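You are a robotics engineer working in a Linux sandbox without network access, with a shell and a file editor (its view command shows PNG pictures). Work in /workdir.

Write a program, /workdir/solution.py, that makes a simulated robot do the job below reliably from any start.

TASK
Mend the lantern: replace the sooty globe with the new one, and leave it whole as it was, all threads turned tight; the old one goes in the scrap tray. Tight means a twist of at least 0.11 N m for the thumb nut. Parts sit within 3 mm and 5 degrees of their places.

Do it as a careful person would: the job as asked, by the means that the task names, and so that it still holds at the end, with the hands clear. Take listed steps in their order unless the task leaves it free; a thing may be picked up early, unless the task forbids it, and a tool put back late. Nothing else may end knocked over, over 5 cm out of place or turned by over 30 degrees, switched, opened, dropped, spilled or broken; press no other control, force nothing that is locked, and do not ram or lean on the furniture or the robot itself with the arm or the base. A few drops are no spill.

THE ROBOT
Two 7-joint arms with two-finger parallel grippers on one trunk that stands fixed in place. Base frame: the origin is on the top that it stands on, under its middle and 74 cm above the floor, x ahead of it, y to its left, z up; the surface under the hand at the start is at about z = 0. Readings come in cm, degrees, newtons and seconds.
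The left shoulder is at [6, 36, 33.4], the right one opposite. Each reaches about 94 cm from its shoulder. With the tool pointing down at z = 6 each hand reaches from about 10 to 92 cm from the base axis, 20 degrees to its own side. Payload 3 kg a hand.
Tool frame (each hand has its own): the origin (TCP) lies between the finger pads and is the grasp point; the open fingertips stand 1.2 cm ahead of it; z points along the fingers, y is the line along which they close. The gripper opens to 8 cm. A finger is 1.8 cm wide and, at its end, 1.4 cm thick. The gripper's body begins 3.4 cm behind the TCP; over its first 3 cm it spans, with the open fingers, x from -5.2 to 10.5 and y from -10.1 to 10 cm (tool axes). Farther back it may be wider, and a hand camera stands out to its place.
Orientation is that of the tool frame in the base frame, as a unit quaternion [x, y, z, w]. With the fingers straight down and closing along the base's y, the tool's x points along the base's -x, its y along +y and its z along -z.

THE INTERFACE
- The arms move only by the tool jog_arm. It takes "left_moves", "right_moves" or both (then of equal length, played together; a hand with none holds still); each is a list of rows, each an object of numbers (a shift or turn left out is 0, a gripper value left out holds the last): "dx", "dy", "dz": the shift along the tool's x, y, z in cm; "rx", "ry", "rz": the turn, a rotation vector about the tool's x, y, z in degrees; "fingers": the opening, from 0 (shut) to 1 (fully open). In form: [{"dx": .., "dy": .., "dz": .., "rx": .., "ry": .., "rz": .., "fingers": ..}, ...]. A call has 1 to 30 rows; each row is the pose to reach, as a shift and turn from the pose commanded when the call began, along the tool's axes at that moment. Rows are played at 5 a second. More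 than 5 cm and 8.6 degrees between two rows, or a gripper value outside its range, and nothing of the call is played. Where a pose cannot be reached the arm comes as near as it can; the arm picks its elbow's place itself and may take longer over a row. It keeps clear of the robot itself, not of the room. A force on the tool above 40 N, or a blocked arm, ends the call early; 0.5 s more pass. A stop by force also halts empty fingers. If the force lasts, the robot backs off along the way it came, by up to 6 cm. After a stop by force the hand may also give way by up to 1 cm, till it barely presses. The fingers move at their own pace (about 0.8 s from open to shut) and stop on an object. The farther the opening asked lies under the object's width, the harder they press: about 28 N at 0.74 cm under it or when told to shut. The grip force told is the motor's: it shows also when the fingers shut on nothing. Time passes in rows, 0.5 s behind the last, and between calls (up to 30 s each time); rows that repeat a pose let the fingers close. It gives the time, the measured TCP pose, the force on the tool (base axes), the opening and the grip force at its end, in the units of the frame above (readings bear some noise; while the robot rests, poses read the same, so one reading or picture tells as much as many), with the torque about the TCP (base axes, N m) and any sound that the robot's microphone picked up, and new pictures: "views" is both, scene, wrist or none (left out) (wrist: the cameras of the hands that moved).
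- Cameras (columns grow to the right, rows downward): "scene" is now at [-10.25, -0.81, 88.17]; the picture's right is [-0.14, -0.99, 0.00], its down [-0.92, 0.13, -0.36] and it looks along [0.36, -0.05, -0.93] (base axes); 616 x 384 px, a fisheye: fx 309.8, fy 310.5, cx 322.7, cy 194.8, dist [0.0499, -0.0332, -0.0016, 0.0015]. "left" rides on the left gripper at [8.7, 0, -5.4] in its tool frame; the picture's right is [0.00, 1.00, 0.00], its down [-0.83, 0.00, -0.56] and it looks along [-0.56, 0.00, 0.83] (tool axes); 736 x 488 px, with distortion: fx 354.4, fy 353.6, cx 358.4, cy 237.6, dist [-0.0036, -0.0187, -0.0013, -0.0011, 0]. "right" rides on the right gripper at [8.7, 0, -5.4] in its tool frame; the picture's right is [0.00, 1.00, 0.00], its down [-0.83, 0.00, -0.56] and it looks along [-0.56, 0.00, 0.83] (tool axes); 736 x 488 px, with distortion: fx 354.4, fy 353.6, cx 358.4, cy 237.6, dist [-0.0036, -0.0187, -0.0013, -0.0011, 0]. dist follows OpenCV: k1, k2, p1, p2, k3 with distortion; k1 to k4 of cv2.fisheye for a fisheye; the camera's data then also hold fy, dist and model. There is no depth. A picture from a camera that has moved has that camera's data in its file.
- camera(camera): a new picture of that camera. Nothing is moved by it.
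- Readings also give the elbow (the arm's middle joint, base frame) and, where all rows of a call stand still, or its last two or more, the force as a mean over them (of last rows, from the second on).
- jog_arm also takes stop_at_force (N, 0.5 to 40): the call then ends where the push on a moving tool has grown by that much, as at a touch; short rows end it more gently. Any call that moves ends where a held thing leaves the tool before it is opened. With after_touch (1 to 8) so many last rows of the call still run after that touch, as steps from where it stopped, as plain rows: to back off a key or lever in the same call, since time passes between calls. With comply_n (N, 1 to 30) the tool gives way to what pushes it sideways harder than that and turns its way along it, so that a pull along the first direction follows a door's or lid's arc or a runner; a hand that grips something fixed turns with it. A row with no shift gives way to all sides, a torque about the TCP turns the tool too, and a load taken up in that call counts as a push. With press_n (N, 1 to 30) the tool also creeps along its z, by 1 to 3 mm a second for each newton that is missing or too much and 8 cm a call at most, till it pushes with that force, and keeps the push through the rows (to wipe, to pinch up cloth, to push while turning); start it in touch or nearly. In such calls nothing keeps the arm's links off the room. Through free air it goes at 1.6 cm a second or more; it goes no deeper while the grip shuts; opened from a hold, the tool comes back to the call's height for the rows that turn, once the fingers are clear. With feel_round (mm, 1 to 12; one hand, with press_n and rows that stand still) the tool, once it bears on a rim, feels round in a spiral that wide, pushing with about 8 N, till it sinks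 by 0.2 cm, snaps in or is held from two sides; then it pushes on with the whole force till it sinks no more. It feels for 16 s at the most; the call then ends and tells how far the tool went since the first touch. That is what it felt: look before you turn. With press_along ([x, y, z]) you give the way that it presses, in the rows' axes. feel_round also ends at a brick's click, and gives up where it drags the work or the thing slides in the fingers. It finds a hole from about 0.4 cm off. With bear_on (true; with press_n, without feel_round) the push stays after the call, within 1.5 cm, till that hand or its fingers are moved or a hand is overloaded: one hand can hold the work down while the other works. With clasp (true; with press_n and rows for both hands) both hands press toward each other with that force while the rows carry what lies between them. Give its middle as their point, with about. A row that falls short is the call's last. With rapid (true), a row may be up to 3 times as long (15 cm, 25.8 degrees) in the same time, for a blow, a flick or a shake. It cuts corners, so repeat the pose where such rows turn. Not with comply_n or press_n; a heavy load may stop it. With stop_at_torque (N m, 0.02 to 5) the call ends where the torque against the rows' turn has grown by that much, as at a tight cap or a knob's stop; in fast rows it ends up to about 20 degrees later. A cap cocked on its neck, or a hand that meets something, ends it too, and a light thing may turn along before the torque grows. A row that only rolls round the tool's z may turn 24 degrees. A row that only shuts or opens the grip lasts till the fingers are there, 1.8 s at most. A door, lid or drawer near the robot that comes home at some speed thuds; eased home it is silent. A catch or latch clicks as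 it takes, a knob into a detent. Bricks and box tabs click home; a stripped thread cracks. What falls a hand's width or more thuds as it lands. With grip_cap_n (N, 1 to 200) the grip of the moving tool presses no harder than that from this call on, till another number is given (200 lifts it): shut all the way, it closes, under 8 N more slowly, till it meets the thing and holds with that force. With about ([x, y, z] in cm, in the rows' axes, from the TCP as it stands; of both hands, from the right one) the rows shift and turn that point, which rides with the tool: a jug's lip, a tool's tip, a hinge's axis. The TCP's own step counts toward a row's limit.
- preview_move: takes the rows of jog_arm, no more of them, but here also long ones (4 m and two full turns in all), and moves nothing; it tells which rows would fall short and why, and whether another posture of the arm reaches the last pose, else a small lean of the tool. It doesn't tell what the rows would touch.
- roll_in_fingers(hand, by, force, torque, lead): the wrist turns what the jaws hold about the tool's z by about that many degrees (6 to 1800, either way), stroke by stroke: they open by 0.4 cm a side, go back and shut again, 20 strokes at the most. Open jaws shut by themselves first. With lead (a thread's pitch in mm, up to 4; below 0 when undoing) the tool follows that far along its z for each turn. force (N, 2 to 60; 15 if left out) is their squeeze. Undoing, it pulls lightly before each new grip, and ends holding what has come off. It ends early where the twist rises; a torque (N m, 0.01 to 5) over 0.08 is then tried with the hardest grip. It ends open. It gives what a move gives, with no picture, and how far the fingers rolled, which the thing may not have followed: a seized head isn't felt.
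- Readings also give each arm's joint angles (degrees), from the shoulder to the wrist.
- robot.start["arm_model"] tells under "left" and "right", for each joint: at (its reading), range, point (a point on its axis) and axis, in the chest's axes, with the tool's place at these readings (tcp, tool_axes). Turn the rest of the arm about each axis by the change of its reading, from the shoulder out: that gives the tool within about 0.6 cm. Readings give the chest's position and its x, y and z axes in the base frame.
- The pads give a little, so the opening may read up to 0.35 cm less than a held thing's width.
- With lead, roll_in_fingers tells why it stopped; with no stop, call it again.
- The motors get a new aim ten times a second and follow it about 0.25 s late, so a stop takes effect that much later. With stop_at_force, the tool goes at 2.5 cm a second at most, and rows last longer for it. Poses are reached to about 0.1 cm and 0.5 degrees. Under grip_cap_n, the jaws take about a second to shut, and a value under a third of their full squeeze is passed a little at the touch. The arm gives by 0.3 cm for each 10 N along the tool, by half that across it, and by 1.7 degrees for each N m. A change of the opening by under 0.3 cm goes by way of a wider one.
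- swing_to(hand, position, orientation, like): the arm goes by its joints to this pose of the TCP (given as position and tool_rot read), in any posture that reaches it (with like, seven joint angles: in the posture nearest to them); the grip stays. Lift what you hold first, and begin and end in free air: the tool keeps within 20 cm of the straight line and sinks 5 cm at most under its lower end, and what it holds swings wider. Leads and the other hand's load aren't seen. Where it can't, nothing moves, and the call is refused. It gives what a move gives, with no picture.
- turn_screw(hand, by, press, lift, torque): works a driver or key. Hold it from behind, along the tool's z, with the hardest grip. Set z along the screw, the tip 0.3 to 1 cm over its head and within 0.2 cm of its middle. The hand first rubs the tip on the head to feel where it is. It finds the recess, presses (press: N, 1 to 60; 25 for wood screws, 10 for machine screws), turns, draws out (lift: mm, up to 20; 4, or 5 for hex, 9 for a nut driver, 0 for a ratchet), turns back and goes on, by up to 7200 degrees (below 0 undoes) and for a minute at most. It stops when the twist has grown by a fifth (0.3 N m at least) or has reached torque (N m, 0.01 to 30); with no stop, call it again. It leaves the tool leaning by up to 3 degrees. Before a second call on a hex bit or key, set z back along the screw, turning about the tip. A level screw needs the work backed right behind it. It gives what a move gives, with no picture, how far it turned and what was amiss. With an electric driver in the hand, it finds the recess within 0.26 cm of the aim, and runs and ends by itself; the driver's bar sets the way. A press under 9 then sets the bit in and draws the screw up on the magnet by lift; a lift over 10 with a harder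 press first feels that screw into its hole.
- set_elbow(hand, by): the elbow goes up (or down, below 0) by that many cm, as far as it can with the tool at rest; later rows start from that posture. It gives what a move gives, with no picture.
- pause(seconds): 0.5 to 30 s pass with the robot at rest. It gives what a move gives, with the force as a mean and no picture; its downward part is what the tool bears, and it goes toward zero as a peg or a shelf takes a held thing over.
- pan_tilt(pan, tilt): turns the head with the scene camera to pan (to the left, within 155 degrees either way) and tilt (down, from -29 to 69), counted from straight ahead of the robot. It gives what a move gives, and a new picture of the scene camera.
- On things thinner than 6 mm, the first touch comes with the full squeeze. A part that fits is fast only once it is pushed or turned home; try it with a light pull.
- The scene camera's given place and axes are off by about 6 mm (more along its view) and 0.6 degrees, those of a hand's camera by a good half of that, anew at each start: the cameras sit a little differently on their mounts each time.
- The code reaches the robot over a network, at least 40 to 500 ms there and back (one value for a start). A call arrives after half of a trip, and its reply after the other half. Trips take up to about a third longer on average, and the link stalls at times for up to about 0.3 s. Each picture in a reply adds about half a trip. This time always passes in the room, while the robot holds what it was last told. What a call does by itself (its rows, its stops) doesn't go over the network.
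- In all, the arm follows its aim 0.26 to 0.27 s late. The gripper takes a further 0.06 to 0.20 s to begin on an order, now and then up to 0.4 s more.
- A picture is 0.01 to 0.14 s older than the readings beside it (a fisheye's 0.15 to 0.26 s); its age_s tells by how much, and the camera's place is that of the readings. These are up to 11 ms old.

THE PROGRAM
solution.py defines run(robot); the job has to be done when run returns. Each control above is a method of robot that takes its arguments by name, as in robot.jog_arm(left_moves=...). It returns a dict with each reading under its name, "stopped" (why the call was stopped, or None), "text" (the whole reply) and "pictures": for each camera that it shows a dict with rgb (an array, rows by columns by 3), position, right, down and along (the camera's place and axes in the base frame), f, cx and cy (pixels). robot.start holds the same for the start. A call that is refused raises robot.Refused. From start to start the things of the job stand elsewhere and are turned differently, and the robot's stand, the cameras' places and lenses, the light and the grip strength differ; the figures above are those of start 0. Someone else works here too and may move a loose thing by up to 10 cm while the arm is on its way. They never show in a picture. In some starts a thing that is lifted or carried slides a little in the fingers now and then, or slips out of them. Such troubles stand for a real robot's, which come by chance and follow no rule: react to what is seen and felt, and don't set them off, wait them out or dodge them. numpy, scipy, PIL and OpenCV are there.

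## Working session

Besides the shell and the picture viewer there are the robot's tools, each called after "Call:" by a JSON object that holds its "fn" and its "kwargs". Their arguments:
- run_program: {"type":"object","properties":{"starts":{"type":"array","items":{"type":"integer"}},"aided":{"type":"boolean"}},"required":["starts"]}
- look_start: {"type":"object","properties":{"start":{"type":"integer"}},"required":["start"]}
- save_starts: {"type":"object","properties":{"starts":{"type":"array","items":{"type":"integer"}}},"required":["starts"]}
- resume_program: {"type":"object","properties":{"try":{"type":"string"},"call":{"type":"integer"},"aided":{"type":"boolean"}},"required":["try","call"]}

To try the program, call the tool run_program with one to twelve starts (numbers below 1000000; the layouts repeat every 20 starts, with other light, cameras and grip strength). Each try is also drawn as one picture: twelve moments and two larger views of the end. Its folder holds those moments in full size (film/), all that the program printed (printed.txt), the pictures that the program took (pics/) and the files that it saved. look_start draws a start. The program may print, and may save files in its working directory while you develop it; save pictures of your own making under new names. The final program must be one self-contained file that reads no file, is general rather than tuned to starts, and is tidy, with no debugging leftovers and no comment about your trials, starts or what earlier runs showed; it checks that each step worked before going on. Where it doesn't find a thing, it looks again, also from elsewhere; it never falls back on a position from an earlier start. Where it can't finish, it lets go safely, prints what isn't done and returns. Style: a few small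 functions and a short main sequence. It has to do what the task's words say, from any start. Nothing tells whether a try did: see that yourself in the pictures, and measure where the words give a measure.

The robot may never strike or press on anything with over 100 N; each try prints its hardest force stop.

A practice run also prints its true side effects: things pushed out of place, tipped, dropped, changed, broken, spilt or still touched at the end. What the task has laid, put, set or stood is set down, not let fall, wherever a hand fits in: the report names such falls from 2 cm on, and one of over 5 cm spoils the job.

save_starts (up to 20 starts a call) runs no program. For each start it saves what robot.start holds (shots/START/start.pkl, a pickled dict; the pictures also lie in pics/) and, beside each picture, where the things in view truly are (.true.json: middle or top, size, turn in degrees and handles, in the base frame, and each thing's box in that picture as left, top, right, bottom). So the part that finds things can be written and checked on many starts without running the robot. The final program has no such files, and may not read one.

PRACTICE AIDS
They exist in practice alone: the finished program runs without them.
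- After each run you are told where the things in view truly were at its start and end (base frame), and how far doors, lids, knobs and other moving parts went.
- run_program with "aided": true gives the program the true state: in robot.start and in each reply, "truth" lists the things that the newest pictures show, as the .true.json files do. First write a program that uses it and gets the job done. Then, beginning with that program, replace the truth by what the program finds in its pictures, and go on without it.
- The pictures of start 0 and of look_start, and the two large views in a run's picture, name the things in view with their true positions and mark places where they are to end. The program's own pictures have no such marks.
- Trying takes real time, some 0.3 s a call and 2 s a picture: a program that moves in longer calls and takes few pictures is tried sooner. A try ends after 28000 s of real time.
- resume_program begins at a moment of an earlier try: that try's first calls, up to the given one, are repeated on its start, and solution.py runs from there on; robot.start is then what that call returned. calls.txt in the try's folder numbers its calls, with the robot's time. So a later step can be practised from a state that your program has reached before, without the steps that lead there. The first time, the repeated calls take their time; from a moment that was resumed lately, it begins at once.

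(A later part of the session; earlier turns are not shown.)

```bash
cd /workdir; D=$(ls -d runs/*|tail -1); ls $D; wc $D/printed.txt; grep -v wanted $D/printed.txt | grep -v "settle\| fingers" | sed 's/new globe \[10.4, 15.8, 3.1\] y119.0 t0; //; s/; scrap tray.*//; s/; sooty globe \[.*13.5\].*//' | cut -c1-210 | head -90
```

```text
calls.txt
film
film.png
pics
printed.txt
shots.pkl
solution.py
  468 16066 86511 runs/009_start0/printed.txt
   3.4 l swing      p[15.69 91.47 45.79] e[-0.09  0.04  0.02] r[0.2 0.1 0.1] F[-0.2 -0.7  0. ] M[ 0.02 -0.01  0.  ] w8.0 g0.0 q[-72   0  -8 100   0  80   0] 
   7.0 r swing      p[ 15.69 -91.48  45.79] e[-0.09 -0.03  0.03] r[ 0.  -0.2  0. ] F[-0.6  0.3  0.4] M[-0.02  0.    0.05] w8.01 g0.0 q[-50   0 -30 100   0  80   0] 
       look survey gas lantern [25.0, 5.0, 10.4] y-98.0 t0; hood [25.0, 5.0, 17.7] y-98.0 t0; thumb nut [25.0, 5.0, 20.1] y-98.0 t0
choose [('left', 0, array([6.])), ('right', 0, array([6.]))]
  13.7 l swing      p[25.01  4.98 36.01] e[ 0.01 -0.02  0.01] r[-0.2  0.3  0.1] F[-0.9  0.2 -0.4] M[-0.02  0.    0.02] w8.0 g0.1 q[ 59 -34   0 147   0  67 -40] 
    score 6.0 every row is in reach
       look calib top gas lantern [25.0, 5.0, 10.4] y-98.0 t0; hood [25.0, 5.0, 17.7] y-98.0 t0; thumb nut [25.0, 5.0, 20.1] y-98.0 t0
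  15.7 l glide      p[24.97  4.99 27.01] e[-0.03 -0.01  0.01] r[-0.2 -0.1 -0. ] F[-0.2  0.3  0.7] M[0.   0.01 0.03] w8.0 g0.0 q[ 58 -28   0 157   0  51 -40] 
       look calib 0 gas lantern [25.0, 5.0, 10.4] y-98.0 t0; hood [25.0, 5.0, 17.7] y-98.0 t0; thumb nut [25.0, 5.0, 20.1] y-98.0 t0
  18.1 l roll       p[25.    5.   27.04] e[0.   0.   0.04] r[-0.1 -0.1 -0.1] F[-0.1 -0.2 -0.1] M[0.01 0.   0.02] w8.0 g0.0 q[ 40 -30  19 156  11  52  51] 
       look calib roll gas lantern [25.0, 5.0, 10.4] y-98.0 t0; hood [25.0, 5.0, 17.7] y-98.0 t0; thumb nut [25.0, 5.0, 20.1] y-98.0 t0
  21.3 l roll       p[24.92  4.99 27.01] e[-0.08 -0.01  0.01] r[-0.1  0.1  0.1] F[ 0.4 -0.7  0.2] M[0.01 0.02 0.  ] w8.0 g0.0 q[  76  -30  -18  157  -11   52 -131] 
       look calib roll gas lantern [25.0, 5.0, 10.4] y-98.0 t0; hood [25.0, 5.0, 17.7] y-98.0 t0; thumb nut [25.0, 5.0, 20.1] y-98.0 t0
  23.6 l roll       p[25.    5.04 26.96] e[ 0.    0.04 -0.04] r[ 0.2 -0.  -0. ] F[ 0.5  0.  -1. ] M[0.01 0.03 0.05] w8.0 g0.0 q[ 58 -28   0 157   0  52 -40] 
  24.8 l glide      p[25.    5.03 23.92] e[ 0.    0.03 -0.08] r[ 0.2 -0.   0. ] F[0.  0.2 0. ] M[ 0.01 -0.01 -0.02] w8.0 g0.0 q[ 58 -25   1 159   0  46 -40] 
       look nut on gas lantern [25.0, 5.0, 10.4] y-98.0 t0; hood [25.0, 5.0, 17.7] y-98.0 t0; thumb nut [25.0, 5.0, 20.1] y-98.0 t0
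  28.5 l glide      p[25.06  5.01 20.8 ] e[0.06 0.01 0.  ] r[ 0.2 -0.   0. ] F[-0.2 -0.3  0.9] M[-0.02  0.03 -0.03] w4.21 g0.0 q[ 58 -20   1 161   1  40 -40] 
  30.9 l roll       p[24.98  5.06 20.8 ] e[-0.02  0.06  0.  ] r[-0.   0.2  0. ] F[0.6 0.5 0.2] M[-0.03  0.04 -0.02] w4.21 g0.1 q[  82  -22  -26  161  -15   40 -178] 
       look stroke gas lantern [25.0, 5.0, 10.4] y-98.0 t0; hood [25.0, 5.0, 17.7] y-98.0 t0; thumb nut [25.0, 5.0, 20.1] y-98.0 t0
  40.2 l roll       p[25.19  4.86 20.52] e[ 0.15 -0.15 -0.25] r[-0.1  0.4  0.2] F[ 3.7 -0.8 12.4] M[ 0.2  -0.19 -0.04] w2.52 g28.5 q[  75  -20  -18  161  -10   39 -142] 
  44.5 l roll       p[25.    4.87 20.57] e[-0.04 -0.14  0.05] r[ 0.1 -0.   0. ] F[-2.8 -2.1  8.8] M[0.05 0.03 0.02] w2.45 g27.5 q[ 36 -22  25 160  14  40  78] 
  49.9 l roll       p[25.06  4.99 20.15] e[ 0.02 -0.02 -0.42] r[0.2 0.1 0.1] F[-0.2 -0.1 -1.2] M[ 0.03 -0.01 -0.01] w4.15 g0.1 q[  77  -20  -20  161  -11   39 -171] 
       look stroke gas lantern [25.0, 4.9, 10.4] y-96.0 t0; hood [24.9, 4.8, 17.7] y-78.0 t0; thumb nut [25.0, 4.9, 20.1] y167.0 t0
  59.5 l roll       p[25.03  4.8  20.98] e[-0.04 -0.04 -0.38] r[ 0.  -0.4  0.1] F[-2.7  3.7 11.7] M[0.09 0.07 0.03] w2.46 g28.6 q[ 32 -23  29 160  16  41  79] 
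  64.8 l roll       p[25.09  4.87 20.61] e[ 0.02  0.03 -0.37] r[-0.1 -0.1  0.2] F[-0.1  0.1 -0.5] M[-0.02  0.03  0.  ] w4.16 g0.0 q[  75  -20  -18  160  -10   40 -170] 
       look stroke gas lantern [25.0, 4.9, 10.4] y-96.0 t0; hood [25.0, 4.8, 17.7] y-78.0 t0; thumb nut [25.0, 4.9, 20.2] y76.0 t0
  74.2 l roll       p[24.97  4.81 20.9 ] e[-0.07 -0.05 -0.35] r[ 0.1 -0.2  0.1] F[-1.9  1.9 10.2] M[0.05 0.06 0.02] w2.44 g28.1 q[ 30 -23  31 160  17  41  79] 
  79.7 l roll       p[24.97  4.88 20.53] e[-0.07  0.02 -0.37] r[-0.  0. -0.] F[-0.9  0.2 -0.7] M[-0.01  0.01  0.04] w4.17 g0.0 q[  72  -20  -14  161   -8   39 -171] 
       look stroke gas lantern [25.0, 4.8, 10.4] y-95.0 t0; hood [25.0, 4.8, 17.7] y-78.0 t0; thumb nut [25.0, 4.8, 20.3] y-13.0 t0
  89.3 l roll       p[25.04  4.83 21.12] e[ 0.09 -0.01 -0.33] r[ 0.1 -0.2  0.2] F[ 1.2  3.8 10.2] M[ 0.02  0.04 -0.01] w2.47 g27.9 q[ 27 -24  34 160  20  42  79] 
  94.7 l roll       p[25.04  4.92 20.67] e[ 0.09  0.08 -0.45] r[-0.2  0.2  0.1] F[ 0.2  0.1 -0.7] M[-0.02 -0.03 -0.01] w4.14 g0.0 q[  69  -20  -12  161   -6   39 -170] 
       look stroke gas lantern [25.0, 4.8, 10.4] y-95.0 t0; hood [25.0, 4.8, 17.7] y-78.0 t0; thumb nut [25.0, 4.8, 20.3] y-102.0 t0
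 104.0 l roll       p[25.01  4.75 21.18] e[ 0.04  0.04 -0.35] r[0.3 0.  0.2] F[-3.3  3.7 11.4] M[0.06 0.05 0.01] w2.47 g28.0 q[ 26 -24  36 160  21  43  79] 
 109.5 l roll       p[24.94  4.79 20.83] e[-0.03  0.08 -0.35] r[-0.   0.3  0.1] F[0.7 0.2 0.6] M[ 0.01  0.04 -0.02] w4.17 g0.0 q[  68  -20  -11  160   -6   40 -169] 
       look stroke gas lantern [25.0, 4.8, 10.4] y-95.0 t0; hood [25.0, 4.8, 17.7] y-78.0 t0; thumb nut [25.0, 4.8, 20.4] y166.0 t0
 118.9 l roll       p[25.03  4.75 21.28] e[ 0.04 -0.05 -0.25] r[-0.1 -0.  -0.1] F[-3.1  2.2  7.3] M[ 0.09  0.04 -0.02] w2.49 g28.1 q[ 25 -25  37 160  22  43  79] 
 124.4 l roll       p[24.99  4.87 20.91] e[ 0.    0.07 -0.37] r[-0.1  0.2  0.2] F[ 0.3 -0.6 -0.1] M[ 0.01 -0.03  0.  ] w4.18 g0.0 q[  68  -21  -10  161   -6   40 -170] 
       look stroke gas lantern [25.0, 4.8, 10.4] y-95.0 t0; hood [25.0, 4.7, 17.7] y-77.0 t0; thumb nut [25.0, 4.8, 20.5] y75.0 t0
 133.7 l roll       p[24.96  4.76 21.34] e[ 0.04  0.03 -0.3 ] r[ 0.1 -0.2  0. ] F[ 2.3  1.8 10.3] M[ 0.15  0.1  -0.04] w2.51 g27.5 q[ 24 -25  38 160  22  43  79] 
 139.4 l roll       p[24.91  4.73 20.88] e[-0.01 -0.   -0.46] r[-0.   0.3  0.1] F[ 0.  -0.7  0.9] M[ 0.03 -0.03  0.01] w4.2 g0.0 q[  68  -20   -9  160   -5   40 -169] 
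       look stroke gas lantern [25.0, 4.8, 10.4] y-95.0 t0; hood [25.0, 4.7, 17.7] y-77.0 t0; thumb nut [25.0, 4.8, 20.6] y-15.0 t0
 148.7 l roll       p[24.99  4.7  21.41] e[ 0.03 -0.05 -0.34] r[-0.1 -0.2  0.3] F[-2.7  3.8 11.1] M[0.11 0.05 0.02] w2.5 g28.4 q[ 24 -26  38 159  23  43  79] 
 149.8 l pull       p[24.98  4.72 21.41] e[ 0.02 -0.03 -0.6 ] r[-0.1 -0.2  0.3] F[-0.4  0.   0.5] M[0.   0.   0.02] w2.5 g28.1 q[ 24 -26  38 159  23  43  78] stopped in row 2 (left hand): the force on the tool 
 150.6 l back       p[24.98  4.72 21.41] e[ 0.02 -0.03  0.  ] r[0. 0. 0.] F[ 0.3 -0.2 -0.5] M[ 0.01 -0.02  0.03] w2.5 g28.4 q[ 24 -26  38 159  23  43  78] 
 155.5 l roll       p[24.96  4.87 21.4 ] e[ 0.    0.12 -0.01] r[-0.3  0.  -0.3] F[0.2 0.4 0.5] M[ 0.05 -0.01  0.01] w4.18 g0.0 q[  68  -21  -10  160   -5   40 -169] 
       look stroke gas lantern [25.0, 4.7, 10.4] y-94.0 t0; hood [25.0, 4.7, 17.7] y-77.0 t0; thumb nut [25.0, 4.7, 20.6] y-105.0 t0
 164.9 l roll       p[25.    4.62 21.36] e[ 0.03 -0.06 -0.08] r[-0.1  0.  -0.3] F[-1.   4.1 10.8] M[ 0.07  0.04 -0.02] w2.52 g28.0 q[ 24 -25  38 159  22  43  79] 
 166.1 l pull       p[24.98  4.66 21.35] e[ 0.01 -0.02 -0.61] r[-0.   0.1 -0.3] F[-0.8  1.1 -0.4] M[-0.04  0.   -0.01] w2.52 g28.0 q[ 24 -25  38 159  22  43  79] stopped in row 3 (left hand): the force on the t
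 166.9 l back       p[25.04  4.7  21.34] e[ 0.07  0.02 -0.02] r[0. 0. 0.] F[-2.1 -0.5  2.7] M[-0.01  0.04  0.02] w2.52 g28.0 q[ 24 -25  38 159  22  43  79] 
 172.0 l roll       p[25.03  4.67 21.29] e[ 0.06 -0.01 -0.07] r[-0.1  0.2 -0. ] F[-0.6  0.1 -0.1] M[-0.02 -0.01  0.02] w4.21 g0.0 q[  68  -21  -10  160   -6   40 -169] 
       look stroke gas lantern [25.0, 4.7, 10.4] y-94.0 t0; hood [25.0, 4.7, 17.7] y-77.0 t0; thumb nut [25.0, 4.7, 20.6] y162.0 t0
 181.3 l roll       p[25.03  4.7  21.3 ] e[ 0.01 -0.04 -0.2 ] r[ 0.3 -0.1  0.1] F[ 1.1  0.5 10.2] M[0.05 0.07 0.04] w2.53 g28.4 q[ 24 -25  38 159  22  43  79] 
 182.5 l pull       p[25.03  4.69 21.3 ] e[ 0.01 -0.05 -0.6 ] r[ 0.  -0.2  0.1] F[0.5 0.4 1.1] M[ 0.03 -0.01 -0.01] w2.53 g28.1 q[ 24 -25  38 159  22  43  79] stopped in row 3 (left hand): the force on the tool
 183.4 l back       p[24.97  4.79 21.31] e[-0.05  0.05  0.01] r[ 0.1  0.  -0.1] F[ 0.5 -0.4 -0.3] M[-0.03 -0.01  0.01] w2.53 g27.9 q[ 24 -25  38 160  22  43  79] 
 188.2 l roll       p[25.01  4.76 21.33] e[-0.01  0.02  0.03] r[-0.4  0.2  0.1] F[-0.1  0.7  0.5] M[ 0.04 -0.03  0.02] w4.21 g0.1 q[  68  -21  -10  160   -6   40 -169] 
       look stroke gas lantern [25.0, 4.7, 10.4] y-94.0 t0; hood [25.0, 4.7, 17.7] y-77.0 t0; thumb nut [25.0, 4.7, 20.6] y71.0 t0
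 197.7 l roll       p[25.02  4.68 21.44] e[0.03 0.03 0.03] r[ 0.3  0.1 -0.1] F[1.6 1.6 7.6] M[0.02 0.06 0.02] w2.51 g28.1 q[ 24 -25  38 159  22  43  79] 
 199.1 l pull       p[25.01  4.69 21.45] e[ 0.02  0.04 -0.59] r[ 0.3  0.1 -0.1] F[ 1.8  0.8 -0.1] M[0.   0.03 0.01] w2.51 g27.9 q[ 24 -25  38 159  22  43  79] stopped in row 4 (left hand): the force on the tool
 199.9 l back       p[24.93  4.69 21.43] e[-0.06  0.04 -0.01] r[-0.   0.  -0.1] F[1.3 0.6 0.4] M[-0.02 -0.01  0.02] w2.51 g27.9 q[ 24 -25  38 159  22  43  79] 
 204.8 l roll       p[24.97  4.69 21.37] e[-0.02  0.04 -0.07] r[-0.1 -0.1  0.4] F[ 0.   0.1 -1. ] M[-0.02 -0.03  0.01] w4.23 g0.0 q[  68  -21  -10  160   -5   41 -169] 
       look stroke gas lantern [25.0, 4.7, 10.4] y-94.0 t0; hood [24.9, 4.7, 17.7] y-77.0 t0; thumb nut [25.0, 4.7, 20.6] y-23.0 t0
 214.3 l roll       p[25.07  4.65 21.42] e[ 0.03  0.02 -0.04] r[-0.2  0.1  0.3] F[-1.7  3.9  8.5] M[0.08 0.08 0.04] w2.53 g28.1 q[ 24 -25  38 159  22  43  78] 
 217.6 l pull       p[24.99  4.73 21.62] e[-0.05  0.1  -0.4 ] r[-0.2  0.1  0.3] F[-0.2 -0.5 -0.5] M[ 0.02 -0.06 -0.01] w2.53 g28.2 q[ 24 -26  37 159  22  44  78] 
 218.8 l weigh      p[24.99  4.73 21.62] e[-0.05  0.1  -0.4 ] r[-0.2  0.1  0.3] F[ 0.2 -0.7 -1.2] M[-0.01 -0.02  0.01] w2.53 g28.3 q[ 24 -26  37 159  22  44  78] 
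turned 3230.7999999999993
 220.2 l lift       p[25.    4.71 23.22] e[-0.04  0.08 -0.3 ] r[-0.2  0.1  0.3] F[-0.2  0.8  0. ] M[-0.03  0.02  0.02] w2.53 g28.0 q[ 25 -28  36 158  22  47  78] 
 221.3 l lift       p[25.08  4.72 25.2 ] e[ 0.04  0.09 -0.32] r[-0.2  0.1  0.3] F[ 0.5 -0.4  0.5] M[0.04 0.   0.  ] w2.53 g27.7 q[ 25 -31  35 157  22  51  78] 
       look thumb nut lifted gas lantern [25.0, 4.7, 10.4] y-94.0 t0; hood [24.9, 4.7, 17.7] y-77.0 t0; thumb nut [25.1, 4.7, 24.4] y-115.0 t0
 223.5 l rise       p[25.14  4.66 35.9 ] e[ 0.1   0.03 -0.1 ] r[-0.2  0.1  0.3] F[ 0.6 -0.1 -0.4] M[0.01 0.02 0.01] w2.53 g28.1 q[ 25 -39  29 146  19  70  78] 
 227.9 l swing      p[52.99 21.03 35.98] e[-0.01  0.03 -0.02] r[ 0.1 -0.1 -0.4] F[ 0.3 -0.6 -0.1] M[-0.03 -0.03 -0.01] w2.53 g28.0 q[ 18 -10  -1 126   0  64 -50] 
    score 6.0 every row is in reach
 230.8 l glide      p[53.07 20.95  6.27] e[ 0.07 -0.05 -0.18] r[ 0.  -0.2  0.1] F[ 0.5  0.4 -1.2] M[-0.03 -0.02 -0.01] w2.53 g28.2 q[ 18  21   0 138   0  21 -50] 
       look thumb nut held gas lantern [25.0, 4.7, 10.4] y-94.0 t0; hood [24.9, 4.7, 17.7] y-77.0 t0; thumb nut [53.1, 21.0, 5.5] y141.0 t0
       in hand [ 0.03  0.05 -0.77] tilt 0
 232.1 l glide      p[53.01 20.81  2.2 ] e[ 0.04 -0.14 -0.12] r[ 0.  -0.2  0.1] F[-0.5  0.1  0.5] M[0.   0.   0.01] w2.53 g28.5 q[ 18  28   0 136   0  16 -50] 
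 235.2 l touch      p[52.95 20.88  1.54] e[-0.02 -0.07  0.62] r[ 0.1 -0.1  0.1] F[-1.   0.  -0.2] M[0.02 0.01 0.02] w2.53 g28.3 q[ 18  29   0 136   0  15 -50] stopped in row 12 (left hand): the force on the too
 238.3 l glide      p[52.96 20.9   6.02] e[ 0.01  0.02 -0.02] r[0. 0. 0.] F[ 0.4  0.5 -0.2] M[-0.01 -0.01  0.04] w4.99 g0.1 q[ 17  22   1 138   0  21 -50] 
       look thumb nut set gas lantern [25.0, 4.7, 10.4] y-94.0 t0; hood [24.9, 4.7, 17.7] y-77.0 t0; thumb nut [52.9, 20.9, 0.8] y141.0 t0
 241.1 l rise       p[52.87 20.83 35.92] e[-0.08 -0.05 -0.08] r[0. 0. 0.] F[ 0.6  0.5 -0.7] M[ 0.01  0.03 -0.01] w4.99 g0.0 q[ 16 -10   2 126   0  64 -50] 
 243.5 l swing      p[24.93  4.73 36.01] e[-0.07  0.03  0.01] r[-0.2 -0.1 -0.1] F[ 0.3  0.6 -0.1] M[ 0.   -0.02 -0.02] w4.99 g0.0 q[ 59 -34   0 147   0  66 -40] 
    score 6.0 every row is in reach
 246.3 l glide      p[24.89  4.7  31.01] e[-0.01  0.   -0.19] r[-0.  -0.2 -0.1] F[-0.1  0.   0. ] M[0.   0.   0.03] w8.0 g0.0 q[ 58 -31   0 153   0  58 -40] 
       look hood above 12 gas lantern [25.0, 4.7, 10.4] y-94.0 t0; hood [24.9, 4.7, 17.7] y-77.0 t0; thumb nut [52.9, 20.9, 0.8] y141.0 t0
 247.9 l glide      p[24.91  4.78 23.65] e[ 0.01  0.08 -0.05] r[-0.  -0.2 -0.1] F[-0.2  0.4  0.6] M[0.   0.02 0.01] w8.0 g0.1 q[ 58 -24   1 159   0  45 -40] 
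       look hood above 4.5 gas lantern [25.0, 4.7, 10.4] y-94.0 t0; hood [24.9, 4.7, 17.7] y-77.0 t0; thumb nut [52.9, 20.9, 0.8] y141.0 t0
 250.4 l glide      p[24.94  4.72 21.76] e[ 0.04  0.02 -0.04] r[-0.  -0.2 -0.1] F[ 0.6  0.4 -0.1] M[ 0.   -0.02  0.01] w5.52 g0.1 q[ 58 -21   1 160   0  41 -40] 
 255.6 l down       p[24.9   4.58 19.18] e[ 0.02 -0.04 -0.  ] r[-0.  0.  0.] F[-0.1 -0.2 -0.6] M[ 0.01 -0.03  0.01] w5.52 g0.1 q[ 58 -17   1 161   1  36 -40] 
       look hood around gas lantern [25.0, 4.7, 10.4] y-94.0 t0; hood [24.9, 4.7, 17.7] y-77.0 t0; thumb nut [52.9, 20.9, 0.8] y141.0 t0
 263.0 l lift       p[24.84  4.68 20.72] e[-0.01 -0.02 -0.06] r[ 0.2 -0.  -0. ] F[ 2.4 -0.4 -0.4] M[ 0.   -0.03  0.01] w3.13 g16.8 q[ 58 -20   1 160   0  39 -40] 
 264.4 l lift       p[24.82  4.8  25.8 ] e[-0.03  0.1   0.02] r[ 0.2  0.1 -0. ] F[-0.1  0.5  0.4] M[-0.01 -0.02  0.  ] w3.13 g17.0 q[ 58 -27   1 157   1  49 -40] 
```

```bash
cd /workdir; D=runs/009_start0; grep -v wanted $D/printed.txt | sed 's/; scrap tray.*//; s/ | stops so far.*//; s/stops so far.*//; s/ M\[[^]]*\]//' | awk '/ 264.4 l/{f=1} f' | grep -v "settle\| fingers\| rise\|score" | sed 's/gas lantern/L/; s/new globe \[/N[/; s/sooty globe \[/S[/; s/thumb nut \[/U[/; s/hood \[/H[/' | cut -c1-215 | head -105
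```

```text
 264.4 l lift       p[24.82  4.8  25.8 ] e[-0.03  0.1   0.02] r[ 0.2  0.1 -0. ] F[-0.1  0.5  0.4] w3.13 g17.0 q[ 58 -27   1 157   1  49 -40] 
       look hood lifted L [24.9, 4.7, 10.4] y-94.0 t0; N[10.4, 15.8, 3.1] y119.0 t0; H[24.8, 4.8, 24.2] y-77.0 t0; U[52.9, 20.9, 0.8] y141.0 t0; S[24.9, 4.7, 13.5] y-93.0 t0
 268.8 l swing      p[38.05 17.98 35.99] e[ 0.05 -0.02 -0.01] r[-0.2  0.1  0. ] F[ 0.1 -1.1  0.5] w3.13 g16.9 q[ 29 -34   0 147   0  67 -60] 
 271.7 l glide      p[38.06 18.14  8.08] e[ 0.06  0.14 -0.02] r[-0.2 -0.   0. ] F[-0.3  0.1 -1. ] w3.13 g17.1 q[ 29   5   0 162   0  13 -60] 
       look hood held L [24.9, 4.7, 10.4] y-94.0 t0; N[10.4, 15.8, 3.1] y119.0 t0; H[38.1, 18.1, 6.5] y-67.0 t0; U[52.9, 20.9, 0.8] y141.0 t0; S[24.9, 4.7, 13.5] y-93.0 t0
       in hand [ 0.04 -0.04 -1.58] tilt 0
 273.0 l glide      p[37.96 18.13  4.06] e[0.   0.09 0.08] r[-0.2 -0.   0. ] F[ 0.5 -0.2 -1.4] w3.13 g17.1 q[ 29  14   0 160  -1   6 -59] 
 276.1 l touch      p[37.93 18.05  3.14] e[-0.03  0.01  0.56] r[-0.2 -0.   0. ] F[0.2 0.2 0.1] w3.13 g16.9 q[ 29  16   0 160  -1   4 -59] stopped in row 12 (left hand): the force on the tool changed by as much as wa
 278.7 l glide      p[37.93 18.01  7.65] e[ 0.   -0.04  0.01] r[0. 0. 0.] F[ 0.4 -0.1  0.4] w5.56 g0.1 q[ 28   6   1 162  -1  12 -59] 
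       look hood set L [24.9, 4.7, 10.4] y-94.0 t0; N[10.4, 15.8, 3.1] y119.0 t0; H[37.9, 18.0, 1.6] y-67.0 t0; U[52.9, 20.9, 0.8] y141.0 t0; S[24.9, 4.7, 13.5] y-93.0 t0
choose [('left', 45, array([5.9, 2.2])), ('left', 58, array([5.9, 0.8])), ('right', 45, array([5.9, 2.3])), ('right', 58, array([5.9, 0.5]))]
 286.9 l swing      p[24.92  4.67 35.98] e[ 0.02 -0.03 -0.02] r[-0.1  0.1  0. ] F[0.6 0.2 0.1] w5.56 g0.0 q[ 56  -3   3 118   0 110   0] 
 289.9 l glide      p[24.8   4.68 27.44] e[-0.1  -0.02 -0.16] r[-0.1  0.1  0. ] F[-1.  -0.1  0.1] w7.99 g0.1 q[ 55   2   4 125   0  98   0] 
       look sooty globe above 12 L [24.9, 4.7, 10.4] y-94.0 t0; N[10.4, 15.8, 3.1] y119.0 t0; H[37.9, 18.0, 1.6] y-67.0 t0; U[52.9, 20.9, 0.8] y141.0 t0; S[24.9, 4.7, 13.5] y-93.0 t0
 291.6 l glide      p[24.91  4.76 19.99] e[ 0.01  0.06 -0.11] r[-0.1  0.1  0. ] F[ 0.5 -1.1 -0.6] w7.99 g0.1 q[ 55   8   4 129   0  88   0] 
       look sooty globe above 4.5 L [24.9, 4.7, 10.4] y-94.0 t0; N[10.4, 15.8, 3.1] y119.0 t0; H[37.9, 18.0, 1.6] y-67.0 t0; U[52.9, 20.9, 0.8] y141.0 t0; S[24.9, 4.7, 13.5] y-93.0 t0
 292.9 l glide      p[24.95  4.7  18.11] e[ 0.05  0.   -0.09] r[-0.1  0.1  0. ] F[-0.5 -0.8  1.3] w7.99 g0.1 q[ 54  11   4 129  -1  85   0] 
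 298.1 l down       p[24.87  4.73 15.66] e[ 0.03 -0.02  0.02] r[-0.1  0.3  0.1] F[-0.2 -0.1  0.5] w7.99 g0.1 q[ 54  13   5 130  -1  82   1] 
       look sooty globe around L [24.9, 4.7, 10.4] y-94.0 t0; N[10.4, 15.8, 3.1] y119.0 t0; H[37.9, 18.0, 1.6] y-67.0 t0; U[52.9, 20.9, 0.8] y141.0 t0; S[24.9, 4.7, 13.5] y-93.0 t0
 305.1 l lift       p[25.02  4.74 17.13] e[ 0.11 -0.    0.07] r[-0.  -0.2 -0.2] F[ 0.3 -0.5 -0.1] w5.49 g13.9 q[ 54  12   5 129   0  84   1] 
 307.4 l lift       p[24.85  4.71 27.57] e[-0.06 -0.03  0.01] r[ 0.  -0.1 -0.2] F[-0.3  0.5  0.4] w5.48 g13.6 q[ 53   2   6 125   0  98   0] 
       look sooty globe lifted L [24.9, 4.7, 10.4] y-94.0 t0; N[10.4, 15.8, 3.1] y119.0 t0; H[37.9, 18.0, 1.6] y-67.0 t0; U[52.9, 20.9, 0.8] y141.0 t0; S[24.8, 4.7, 25.5] y-93.0 t0
 311.6 l swing      p[ 26.45 -11.69  36.  ] e[0.05 0.01 0.  ] r[-0.  -0.  -0.3] F[ 0.2 -1.1 -1.1] w5.48 g13.9 q[ 62  -4  19 125 -47  71 -66] 
       look tray high L [24.9, 4.7, 10.4] y-94.0 t0; N[10.4, 15.8, 3.1] y119.0 t0; H[37.9, 18.0, 1.6] y-67.0 t0; U[52.9, 20.9, 0.8] y141.0 t0; S[26.4, -11.7, 33.9] y159.0 t0
 314.6 l glide      p[ 26.38 -11.65  10.58] e[-0.02  0.05 -0.02] r[-0.2 -0.  -0.1] F[ 0.7  0.1 -0.2] w5.48 g13.0 q[ 65  23  13 128 -67  56 -36] 
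       look sooty globe held L [24.9, 4.7, 10.4] y-94.0 t0; N[10.4, 15.8, 3.1] y119.0 t0; H[37.9, 18.0, 1.6] y-67.0 t0; U[52.9, 20.9, 0.8] y141.0 t0; S[26.3, -11.7, 8.5] y159.0 t0
       in hand [-0.08 -0.05 -2.08] tilt 0
 315.9 l glide      p[ 26.44 -11.7    6.33] e[-0.04 -0.05 -0.05] r[-0.2 -0.  -0.1] F[-1.2 -0.2 -0.3] w5.48 g12.8 q[ 66  29  12 126 -71  55 -32] 
 319.1 l touch      p[ 26.5  -11.62   5.57] e[0.02 0.03 0.59] r[-0.2 -0.1  0. ] F[0.8 0.2 0.4] w5.48 g13.8 q[ 66  30  12 126 -72  55 -31] stopped in row 13 (left hand): the force on the tool changed by as much as wa
 322.0 l glide      p[ 26.53 -11.67  10.04] e[ 0.03 -0.05 -0.03] r[0. 0. 0.] F[0.2 0.2 0.6] w7.97 g0.1 q[ 65  24  13 128 -68  56 -36] 
       look sooty globe set L [24.9, 4.7, 10.4] y-94.0 t0; N[10.4, 15.8, 3.1] y119.0 t0; H[37.9, 18.0, 1.6] y-67.0 t0; U[52.9, 20.9, 0.8] y141.0 t0; S[26.5, -11.6, 3.5] y159.0 t0
choose [('left', 45, array([5.9, 1.5])), ('left', 58, array([5.9, 0.2])), ('right', 45, array([5.9, 1.4])), ('right', 58, array([5.9, 0.1]))]
 331.7 l swing      p[10.41 15.85 35.97] e[ 0.01  0.05 -0.03] r[ 0.2 -0.1 -0. ] F[-0.2 -0.2 -0.8] w7.97 g0.2 q[ 29 -48  15 156  32 111  29] 
 335.3 l glide      p[10.51 15.69 17.08] e[ 0.11 -0.11 -0.12] r[ 0.2 -0.   0.1] F[ 0.  -1.  -0.8] w7.97 g0.0 q[ 29 -24  25 170  40  76  16] 
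       look new globe above 12 L [24.9, 4.7, 10.4] y-94.0 t0; N[10.4, 15.8, 3.1] y119.0 t0; H[37.9, 18.0, 1.6] y-67.0 t0; U[52.9, 20.9, 0.8] y141.0 t0; S[26.5, -11.6, 3.5] y159.0 t0
 336.9 l glide      p[10.56 15.82  9.62] e[ 0.16  0.02 -0.08] r[ 0.2 -0.   0.1] F[ 0.  -0.8  0.2] w7.97 g0.0 q[ 28  -4  28 169  42  57  11] 
       look new globe above 4.5 L [24.9, 4.7, 10.4] y-94.0 t0; N[10.4, 15.8, 3.1] y119.0 t0; H[37.9, 18.0, 1.6] y-67.0 t0; U[52.9, 20.9, 0.8] y141.0 t0; S[26.5, -11.6, 3.5] y159.0 t0
 338.2 l glide      p[10.51 15.79  7.79] e[ 0.11 -0.01 -0.01] r[ 0.2 -0.   0.1] F[-0.2  0.5 -0.2] w7.97 g0.2 q[ 28   1  28 169  42  52  10] 
 343.4 l down       p[10.27 15.73  5.26] e[-0.05 -0.    0.1 ] r[ 0.3 -0.1  0.1] F[-0.4 -0.7  0.5] w7.97 g0.0 q[ 28   9  28 168  42  45   9] 
       look new globe around L [24.9, 4.7, 10.4] y-94.0 t0; N[10.4, 15.8, 3.1] y119.0 t0; H[37.9, 18.0, 1.6] y-67.0 t0; U[52.9, 20.9, 0.8] y141.0 t0; S[26.5, -11.6, 3.5] y159.0 t0
 350.5 l lift       p[10.35 15.76  6.73] e[-0.06  0.02  0.03] r[ 0.  -0.3  0.3] F[-0.3  0.1 -1. ] w5.53 g13.9 q[ 28   4  28 168  42  49   9] 
 351.9 l lift       p[10.36 15.85 11.79] e[-0.05  0.11  0.09] r[-0.3  0.  -0.1] F[ 0.  -0.8 -0.3] w5.53 g14.0 q[ 28 -11  28 170  42  63  13] 
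       look new globe lifted L [24.9, 4.7, 10.4] y-94.0 t0; N[10.4, 15.8, 9.7] y119.0 t0; H[37.9, 18.0, 1.6] y-67.0 t0; U[52.9, 20.9, 0.8] y141.0 t0; S[26.5, -11.6, 3.5] y159.0 t0
 357.0 l swing      p[24.91  4.69 36.05] e[ 0.01 -0.01  0.05] r[ 0.2  0.1 -0. ] F[-0.1 -0.5 -0.8] w5.53 g13.8 q[ 55  -3   4 117   0 110   0] 
 358.4 l glide      p[24.84  4.65 30.92] e[-0.06 -0.05  0.02] r[ 0.4  0.1 -0.1] F[-0.2 -0.8 -1.8] w5.53 g13.2 q[ 54   0   4 122   0 103   0] 
       look new globe over high L [24.9, 4.7, 10.4] y-94.0 t0; N[24.9, 4.6, 28.8] y68.0 t0; H[37.9, 18.0, 1.6] y-67.0 t0; U[52.9, 20.9, 0.8] y141.0 t0; S[26.5, -11.6, 3.5] y159.0 t0
 359.8 l glide      p[24.99  4.8  27.08] e[ 0.09  0.1  -0.02] r[ 0.4  0.1 -0.1] F[ 0.  -0.8 -1.4] w5.53 g13.8 q[ 54   2   4 125   0  98   0] 
       look new globe over L [24.9, 4.7, 10.4] y-94.0 t0; N[25.0, 4.7, 24.9] y68.0 t0; H[37.9, 18.0, 1.6] y-67.0 t0; U[52.9, 20.9, 0.8] y141.0 t0; S[26.5, -11.6, 3.5] y159.0 t0
       in hand [ 0.01 -0.1  -2.18] tilt 0
 364.3 l glide      p[24.81  4.81 18.12] e[-0.08  0.01 -0.06] r[ 0.4  0.1 -0.1] F[ 0.5 -0.8 -0.4] w5.53 g13.3 q[ 54  10   5 130   0  85   1] 
       look new globe near L [24.9, 4.7, 10.4] y-94.0 t0; N[24.9, 4.8, 16.0] y68.0 t0; H[37.9, 18.0, 1.6] y-67.0 t0; U[52.9, 20.9, 0.8] y141.0 t0; S[26.5, -11.6, 3.5] y159.0 t0
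       in hand [ 0.09 -0.01 -2.12] tilt 0
 370.9 l enter      p[24.83  4.68 16.21] e[ 0.01  0.01 -0.01] r[ 0.1 -0.2 -0.1] F[-0.2  0.  -1. ] w5.53 g13.7 q[ 57  12   2 130   0  82   1] 
 374.1 l touch      p[24.79  4.71 15.65] e[-0.03  0.04  0.53] r[ 0.1 -0.2 -0.1] F[ 1.1 -0.1  0.6] w5.53 g13.8 q[ 57  13   2 130   0  82   1] stopped in row 13 (left hand): the force on the tool changed by as much as
      left to go 0.02999999999999936
       look new globe seated L [24.9, 4.7, 10.4] y-94.0 t0; N[24.8, 4.7, 13.5] y68.0 t0; H[37.9, 18.0, 1.6] y-67.0 t0; U[52.9, 20.9, 0.8] y141.0 t0; S[26.5, -11.6, 3.5] y159.0 t0
       in hand [ 0.01 -0.01 -2.15] tilt 0
 377.0 l glide      p[24.8   4.73 20.17] e[0.01 0.02 0.02] r[0. 0. 0.] F[ 0.   0.7 -0.7] w7.99 g0.0 q[ 57   8   2 129   0  88   1] 
       look globe in L [24.9, 4.7, 10.4] y-94.0 t0; N[24.8, 4.7, 13.5] y68.0 t0; H[37.9, 18.0, 1.6] y-67.0 t0; U[52.9, 20.9, 0.8] y141.0 t0; S[26.5, -11.6, 3.5] y159.0 t0
 381.7 l swing      p[37.93 17.99 35.97] e[ 0.03 -0.01 -0.03] r[ 0.   0.  -0.1] F[0.1 0.5 0.4] w7.99 g0.1 q[ 29 -34   0 147   0  67 -60] 
 385.1 l glide      p[37.92 18.15 15.24] e[0.02 0.15 0.14] r[-0.   0.2  0. ] F[ 0.  -0.3 -1.1] w7.99 g0.1 q[ 29 -10   0 162   0  28 -60] 
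       look hood above 12 L [24.9, 4.7, 10.4] y-94.0 t0; N[24.8, 4.7, 13.5] y68.0 t0; H[37.9, 18.0, 1.6] y-67.0 t0; U[52.9, 20.9, 0.8] y141.0 t0; S[26.5, -11.6, 3.5] y159.0 t0
 386.8 l glide      p[37.76 18.21  7.53] e[-0.14  0.21 -0.07] r[-0.   0.2 -0.1] F[0.  1.  0.4] w7.99 g0.0 q[ 29   6   0 162  -1  12 -60] 
       look hood above 4.5 L [24.9, 4.7, 10.4] y-94.0 t0; N[24.8, 4.7, 13.5] y68.0 t0; H[37.9, 18.0, 1.6] y-67.0 t0; U[52.9, 20.9, 0.8] y141.0 t0; S[26.5, -11.6, 3.5] y159.0 t0
 390.1 l glide      p[37.84 18.12  5.63] e[-0.06  0.12 -0.07] r[-0.1  0.1 -0.1] F[-0.6 -0.9 -0.3] w5.52 g0.0 q[ 29  10   0 161  -1   9 -59] 
 395.2 l down       p[37.84 17.97  3.2 ] e[-0.04  0.    0.07] r[ 0.1  0.1 -0.2] F[ 0.3 -0.5  0. ] w5.52 g0.0 q[ 28  16   1 160   0   5 -60] 
       look hood around L [24.9, 4.7, 10.4] y-94.0 t0; N[24.8, 4.7, 13.5] y68.0 t0; H[37.9, 18.0, 1.6] y-67.0 t0; U[52.9, 20.9, 0.8] y141.0 t0; S[26.5, -11.6, 3.5] y159.0 t0
 402.4 l lift       p[37.89 18.06  4.54] e[ 0.   -0.02 -0.01] r[0.2 0.1 0.1] F[-0.4 -0.4 -0.5] w3.14 g16.7 q[ 29  13   0 160  -1   7 -59] 
 403.6 l lift       p[37.92 18.14  8.54] e[ 0.03  0.06 -0.01] r[0.2 0.1 0.1] F[ 0.3  0.  -0.5] w3.14 g16.9 q[ 29   4   0 162  -1  15 -60] 
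       look hood lifted L [24.9, 4.7, 10.4] y-94.0 t0; N[24.8, 4.7, 13.5] y68.0 t0; H[37.9, 18.1, 7.1] y-67.0 t0; U[52.9, 20.9, 0.8] y141.0 t0; S[26.5, -11.6, 3.5] y159.0 t0
 408.4 l swing      p[24.85  4.7  35.96] e[-0.05  0.   -0.04] r[0.2 0.1 0.4] F[-0.3  0.8 -0.7] w3.09 g15.7 q[ 59 -34   0 147   0  67 -40] 
 410.1 l glide      p[24.83  4.66 28.74] e[-0.07 -0.04 -0.06] r[0.  0.2 0.1] F[-0.2  0.3  0.1] w3.09 g15.7 q[ 59 -29   0 155   0  55 -40] 
       look hood over high L [24.9, 4.7, 10.4] y-94.0 t0; N[24.8, 4.7, 13.5] y68.0 t0; H[24.8, 4.6, 27.3] y-81.0 t0; U[52.9, 20.9, 0.8] y141.0 t0; S[26.5, -11.6, 3.5] y159.0 t0
 411.6 l glide      p[24.91  4.66 25.05] e[ 0.01 -0.04  0.05] r[0.  0.2 0.1] F[ 0.2 -0.7 -0.2] w3.09 g16.3 q[ 59 -26   0 158   0  48 -40] 
       look hood over L [24.9, 4.7, 10.4] y-94.0 t0; N[24.8, 4.7, 13.5] y68.0 t0; H[24.9, 4.6, 23.6] y-81.0 t0; U[52.9, 20.9, 0.8] y141.0 t0; S[26.5, -11.6, 3.5] y159.0 t0
       in hand [-0.01 -0.06 -1.45] tilt 0
 418.9 l enter      p[24.88  4.67 22.91] e[-0.04 -0.    2.28] r[-0.1  0.1 -0.2] F[0.8 0.1 0. ] w3.09 g16.0 q[ 58 -23   1 159   0  44 -40] stopped in row 17 (left hand): the force on the tool changed by as much as wa
      left to go 3.759999999999998
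       look hood seated L [24.9, 4.7, 10.4] y-94.0 t0; N[24.8, 4.6, 13.5] y68.0 t0; H[24.9, 4.6, 21.4] y-80.0 t1; U[52.9, 20.9, 0.8] y141.0 t0; S[26.5, -11.6, 3.5] y159.0 t0
       in hand [ 0.02 -0.07 -1.51] tilt 1
 422.0 l glide      p[24.89  4.76 27.52] e[0.01 0.09 0.11] r[0. 0. 0.] F[-0.4  0.1  0.1] w5.49 g0.1 q[ 58 -28   1 156   0  52 -40] 
       look hood on L [24.9, 4.7, 10.4] y-94.0 t0; N[24.8, 4.6, 13.5] y68.0 t0; H[24.9, 4.7, 17.7] y-81.0 t0; U[52.9, 20.9, 0.8] y141.0 t0; S[26.5, -11.6, 3.5] y159.0 t0
 426.3 l swing      p[52.92 20.94 35.98] e[ 0.02  0.04 -0.02] r[ 0.   0.  -0.3] F[-0.7  0.5 -0.4] w5.49 g0.2 q[ 19 -10  -1 126   0  64 -50] 
 430.3 l glide      p[52.86 20.83 13.33] e[-0.04 -0.07 -0.12] r[ 0.   0.  -0.2] F[ 0.4  0.8 -1. ] w8.0 g0.2 q[ 19  11  -1 139   0  30 -50] 
       look thumb nut above 12 L [24.9, 4.7, 10.4] y-94.0 t0; N[24.8, 4.6, 13.5] y68.0 t0; H[24.9, 4.7, 17.7] y-81.0 t0; U[52.9, 20.9, 0.8] y141.0 t0; S[26.5, -11.6, 3.5] y159.0 t0
 431.9 l glide      p[52.84 20.92  5.82] e[-0.06  0.02 -0.13] r[ 0.   0.  -0.2] F[0.  1.1 0.7] w8.0 g0.1 q[ 18  22   0 138   0  20 -50] 
       look thumb nut above 4.5 L [24.9, 4.7, 10.4] y-94.0 t0; N[24.8, 4.6, 13.5] y68.0 t0; H[24.9, 4.7, 17.7] y-81.0 t0; U[52.9, 20.9, 0.8] y141.0 t0; S[26.5, -11.6, 3.5] y159.0 t0
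 435.8 l glide      p[52.87 20.89  3.9 ] e[-0.03 -0.01 -0.15] r[ 0.   0.  -0.2] F[ 0.4  0.1 -0.5] w5.02 g0.1 q[ 18  25   0 137   0  18 -50] 
 441.2 l down       p[52.94 20.9   1.6 ] e[ 0.02 -0.02  0.  ] r[ 0.   0.  -0.1] F[-0.2  0.6 -0.2] w5.02 g0.1 q[ 18  29   0 136   0  15 -50] 
       look thumb nut around L [24.9, 4.7, 10.4] y-94.0 t0; N[24.8, 4.6, 13.5] y68.0 t0; H[24.9, 4.7, 17.7] y-81.0 t0; U[52.9, 20.9, 0.8] y141.0 t0; S[26.5, -11.6, 3.5] y159.0 t0
 447.5 l lift       p[52.94 20.93  2.96] e[0.06 0.03 0.01] r[ 0.  0. -0.] F[ 1.   0.2 -1.6] w2.52 g28.2 q[ 18  26   0 137   0  17 -50] 
 448.7 l lift       p[52.84 20.89  5.9 ] e[-0.04 -0.01 -0.05] r[ 0.  0. -0.] F[ 0.3 -0.5 -0.8] w2.52 g27.8 q[ 18  22   0 138   0  20 -50] 
       look thumb nut lifted L [24.9, 4.7, 10.4] y-94.0 t0; N[24.8, 4.6, 13.5] y68.0 t0; H[24.9, 4.7, 17.7] y-81.0 t0; U[52.9, 20.8, 5.2] y141.0 t0; S[26.5, -11.6, 3.5] y159.0 t0
 453.2 l swing      p[24.85  4.74 36.03] e[-0.05  0.04  0.03] r[-0.3 -0.1 -0.3] F[-0.3  0.2  0. ] w0.0 g21.9 q[ 59 -34   0 147   0  67 -40] 
 454.8 l glide      p[24.83  4.56 27.01] e[-0.07 -0.14 -0.14] r[-0.1 -0.1 -0.3] F[ 0.   0.4 -0.4] w0.0 g21.5 q[ 59 -28   0 156   0  51 -40] 
       look thumb nut over high L [24.9, 4.7, 10.4] y-94.0 t0; N[24.8, 4.6, 13.5] y68.0 t0; H[24.9, 4.7, 17.7] y-81.0 t0; U[52.7, 20.8, 0.8] y122.0 t0; S[26.5, -11.6, 3.5] y159.0 t0
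 456.2 l glide      p[24.85  4.67 23.32] e[-0.05 -0.03 -0.03] r[-0.1 -0.1 -0.3] F[-0.1  1.1  0.4] w0.0 g21.8 q[ 58 -24   0 159   0  44 -40] 
       look thumb nut over L [24.9, 4.7, 10.4] y-94.0 t0; N[24.8, 4.6, 13.5] y68.0 t0; H[24.9, 4.7, 17.7] y-81.0 t0; U[52.7, 20.8, 0.8] y122.0 t0; S[26.5, -11.6, 3.5] y159.0 t0
       in hand [ 27.85  16.13 -22.52] tilt 0
 478.8 l enter      p[ 2.25 -8.46 27.85] e[-0.01 -0.02  0.04] r[0. 0. 0.] F[ 0.3 -0.4 -0.7] w0.0 g21.7 q[152 -24 -56 141 -24  55  14] 
 485.4 l enter      p[ 2.22 -8.41 32.37] e[-0.04  0.03  0.08] r[0. 0. 0.] F[-0.5  0.1  0. ] w0.0 g21.6 q[141 -23 -43 138 -18  61  10] 
 492.0 l enter      p[ 2.24 -8.44 36.77] e[-0.02  0.    0.01] r[0. 0. 0.] F[0.  0.6 0.6] w0.0 g22.6 q[139 -26 -40 133 -18  68  10] 
 498.7 l enter      p[ 2.3  -8.51 41.17] e[ 0.04 -0.07 -0.06] r[0. 0. 0.] F[ 0.3 -0.1  0.9] w0.0 g21.9 q[140 -27 -38 128 -17  74  10] 
 502.7 l enter      p[ 2.25 -8.5  43.81] e[-0.01 -0.06  0.04] r[0. 0. 0.] F[ 0.1 -1.   0.4] w0.0 g21.9 q[140 -27 -38 124 -17  78  10] 
 507.2 l touch      p[ 2.38 -8.44 42.69] e[0.12 0.   0.02] r[0. 0. 0.] F[ 0.3  0.2 -0.7] w0.0 g22.2 q[140 -27 -38 126 -17  77  10] 
```

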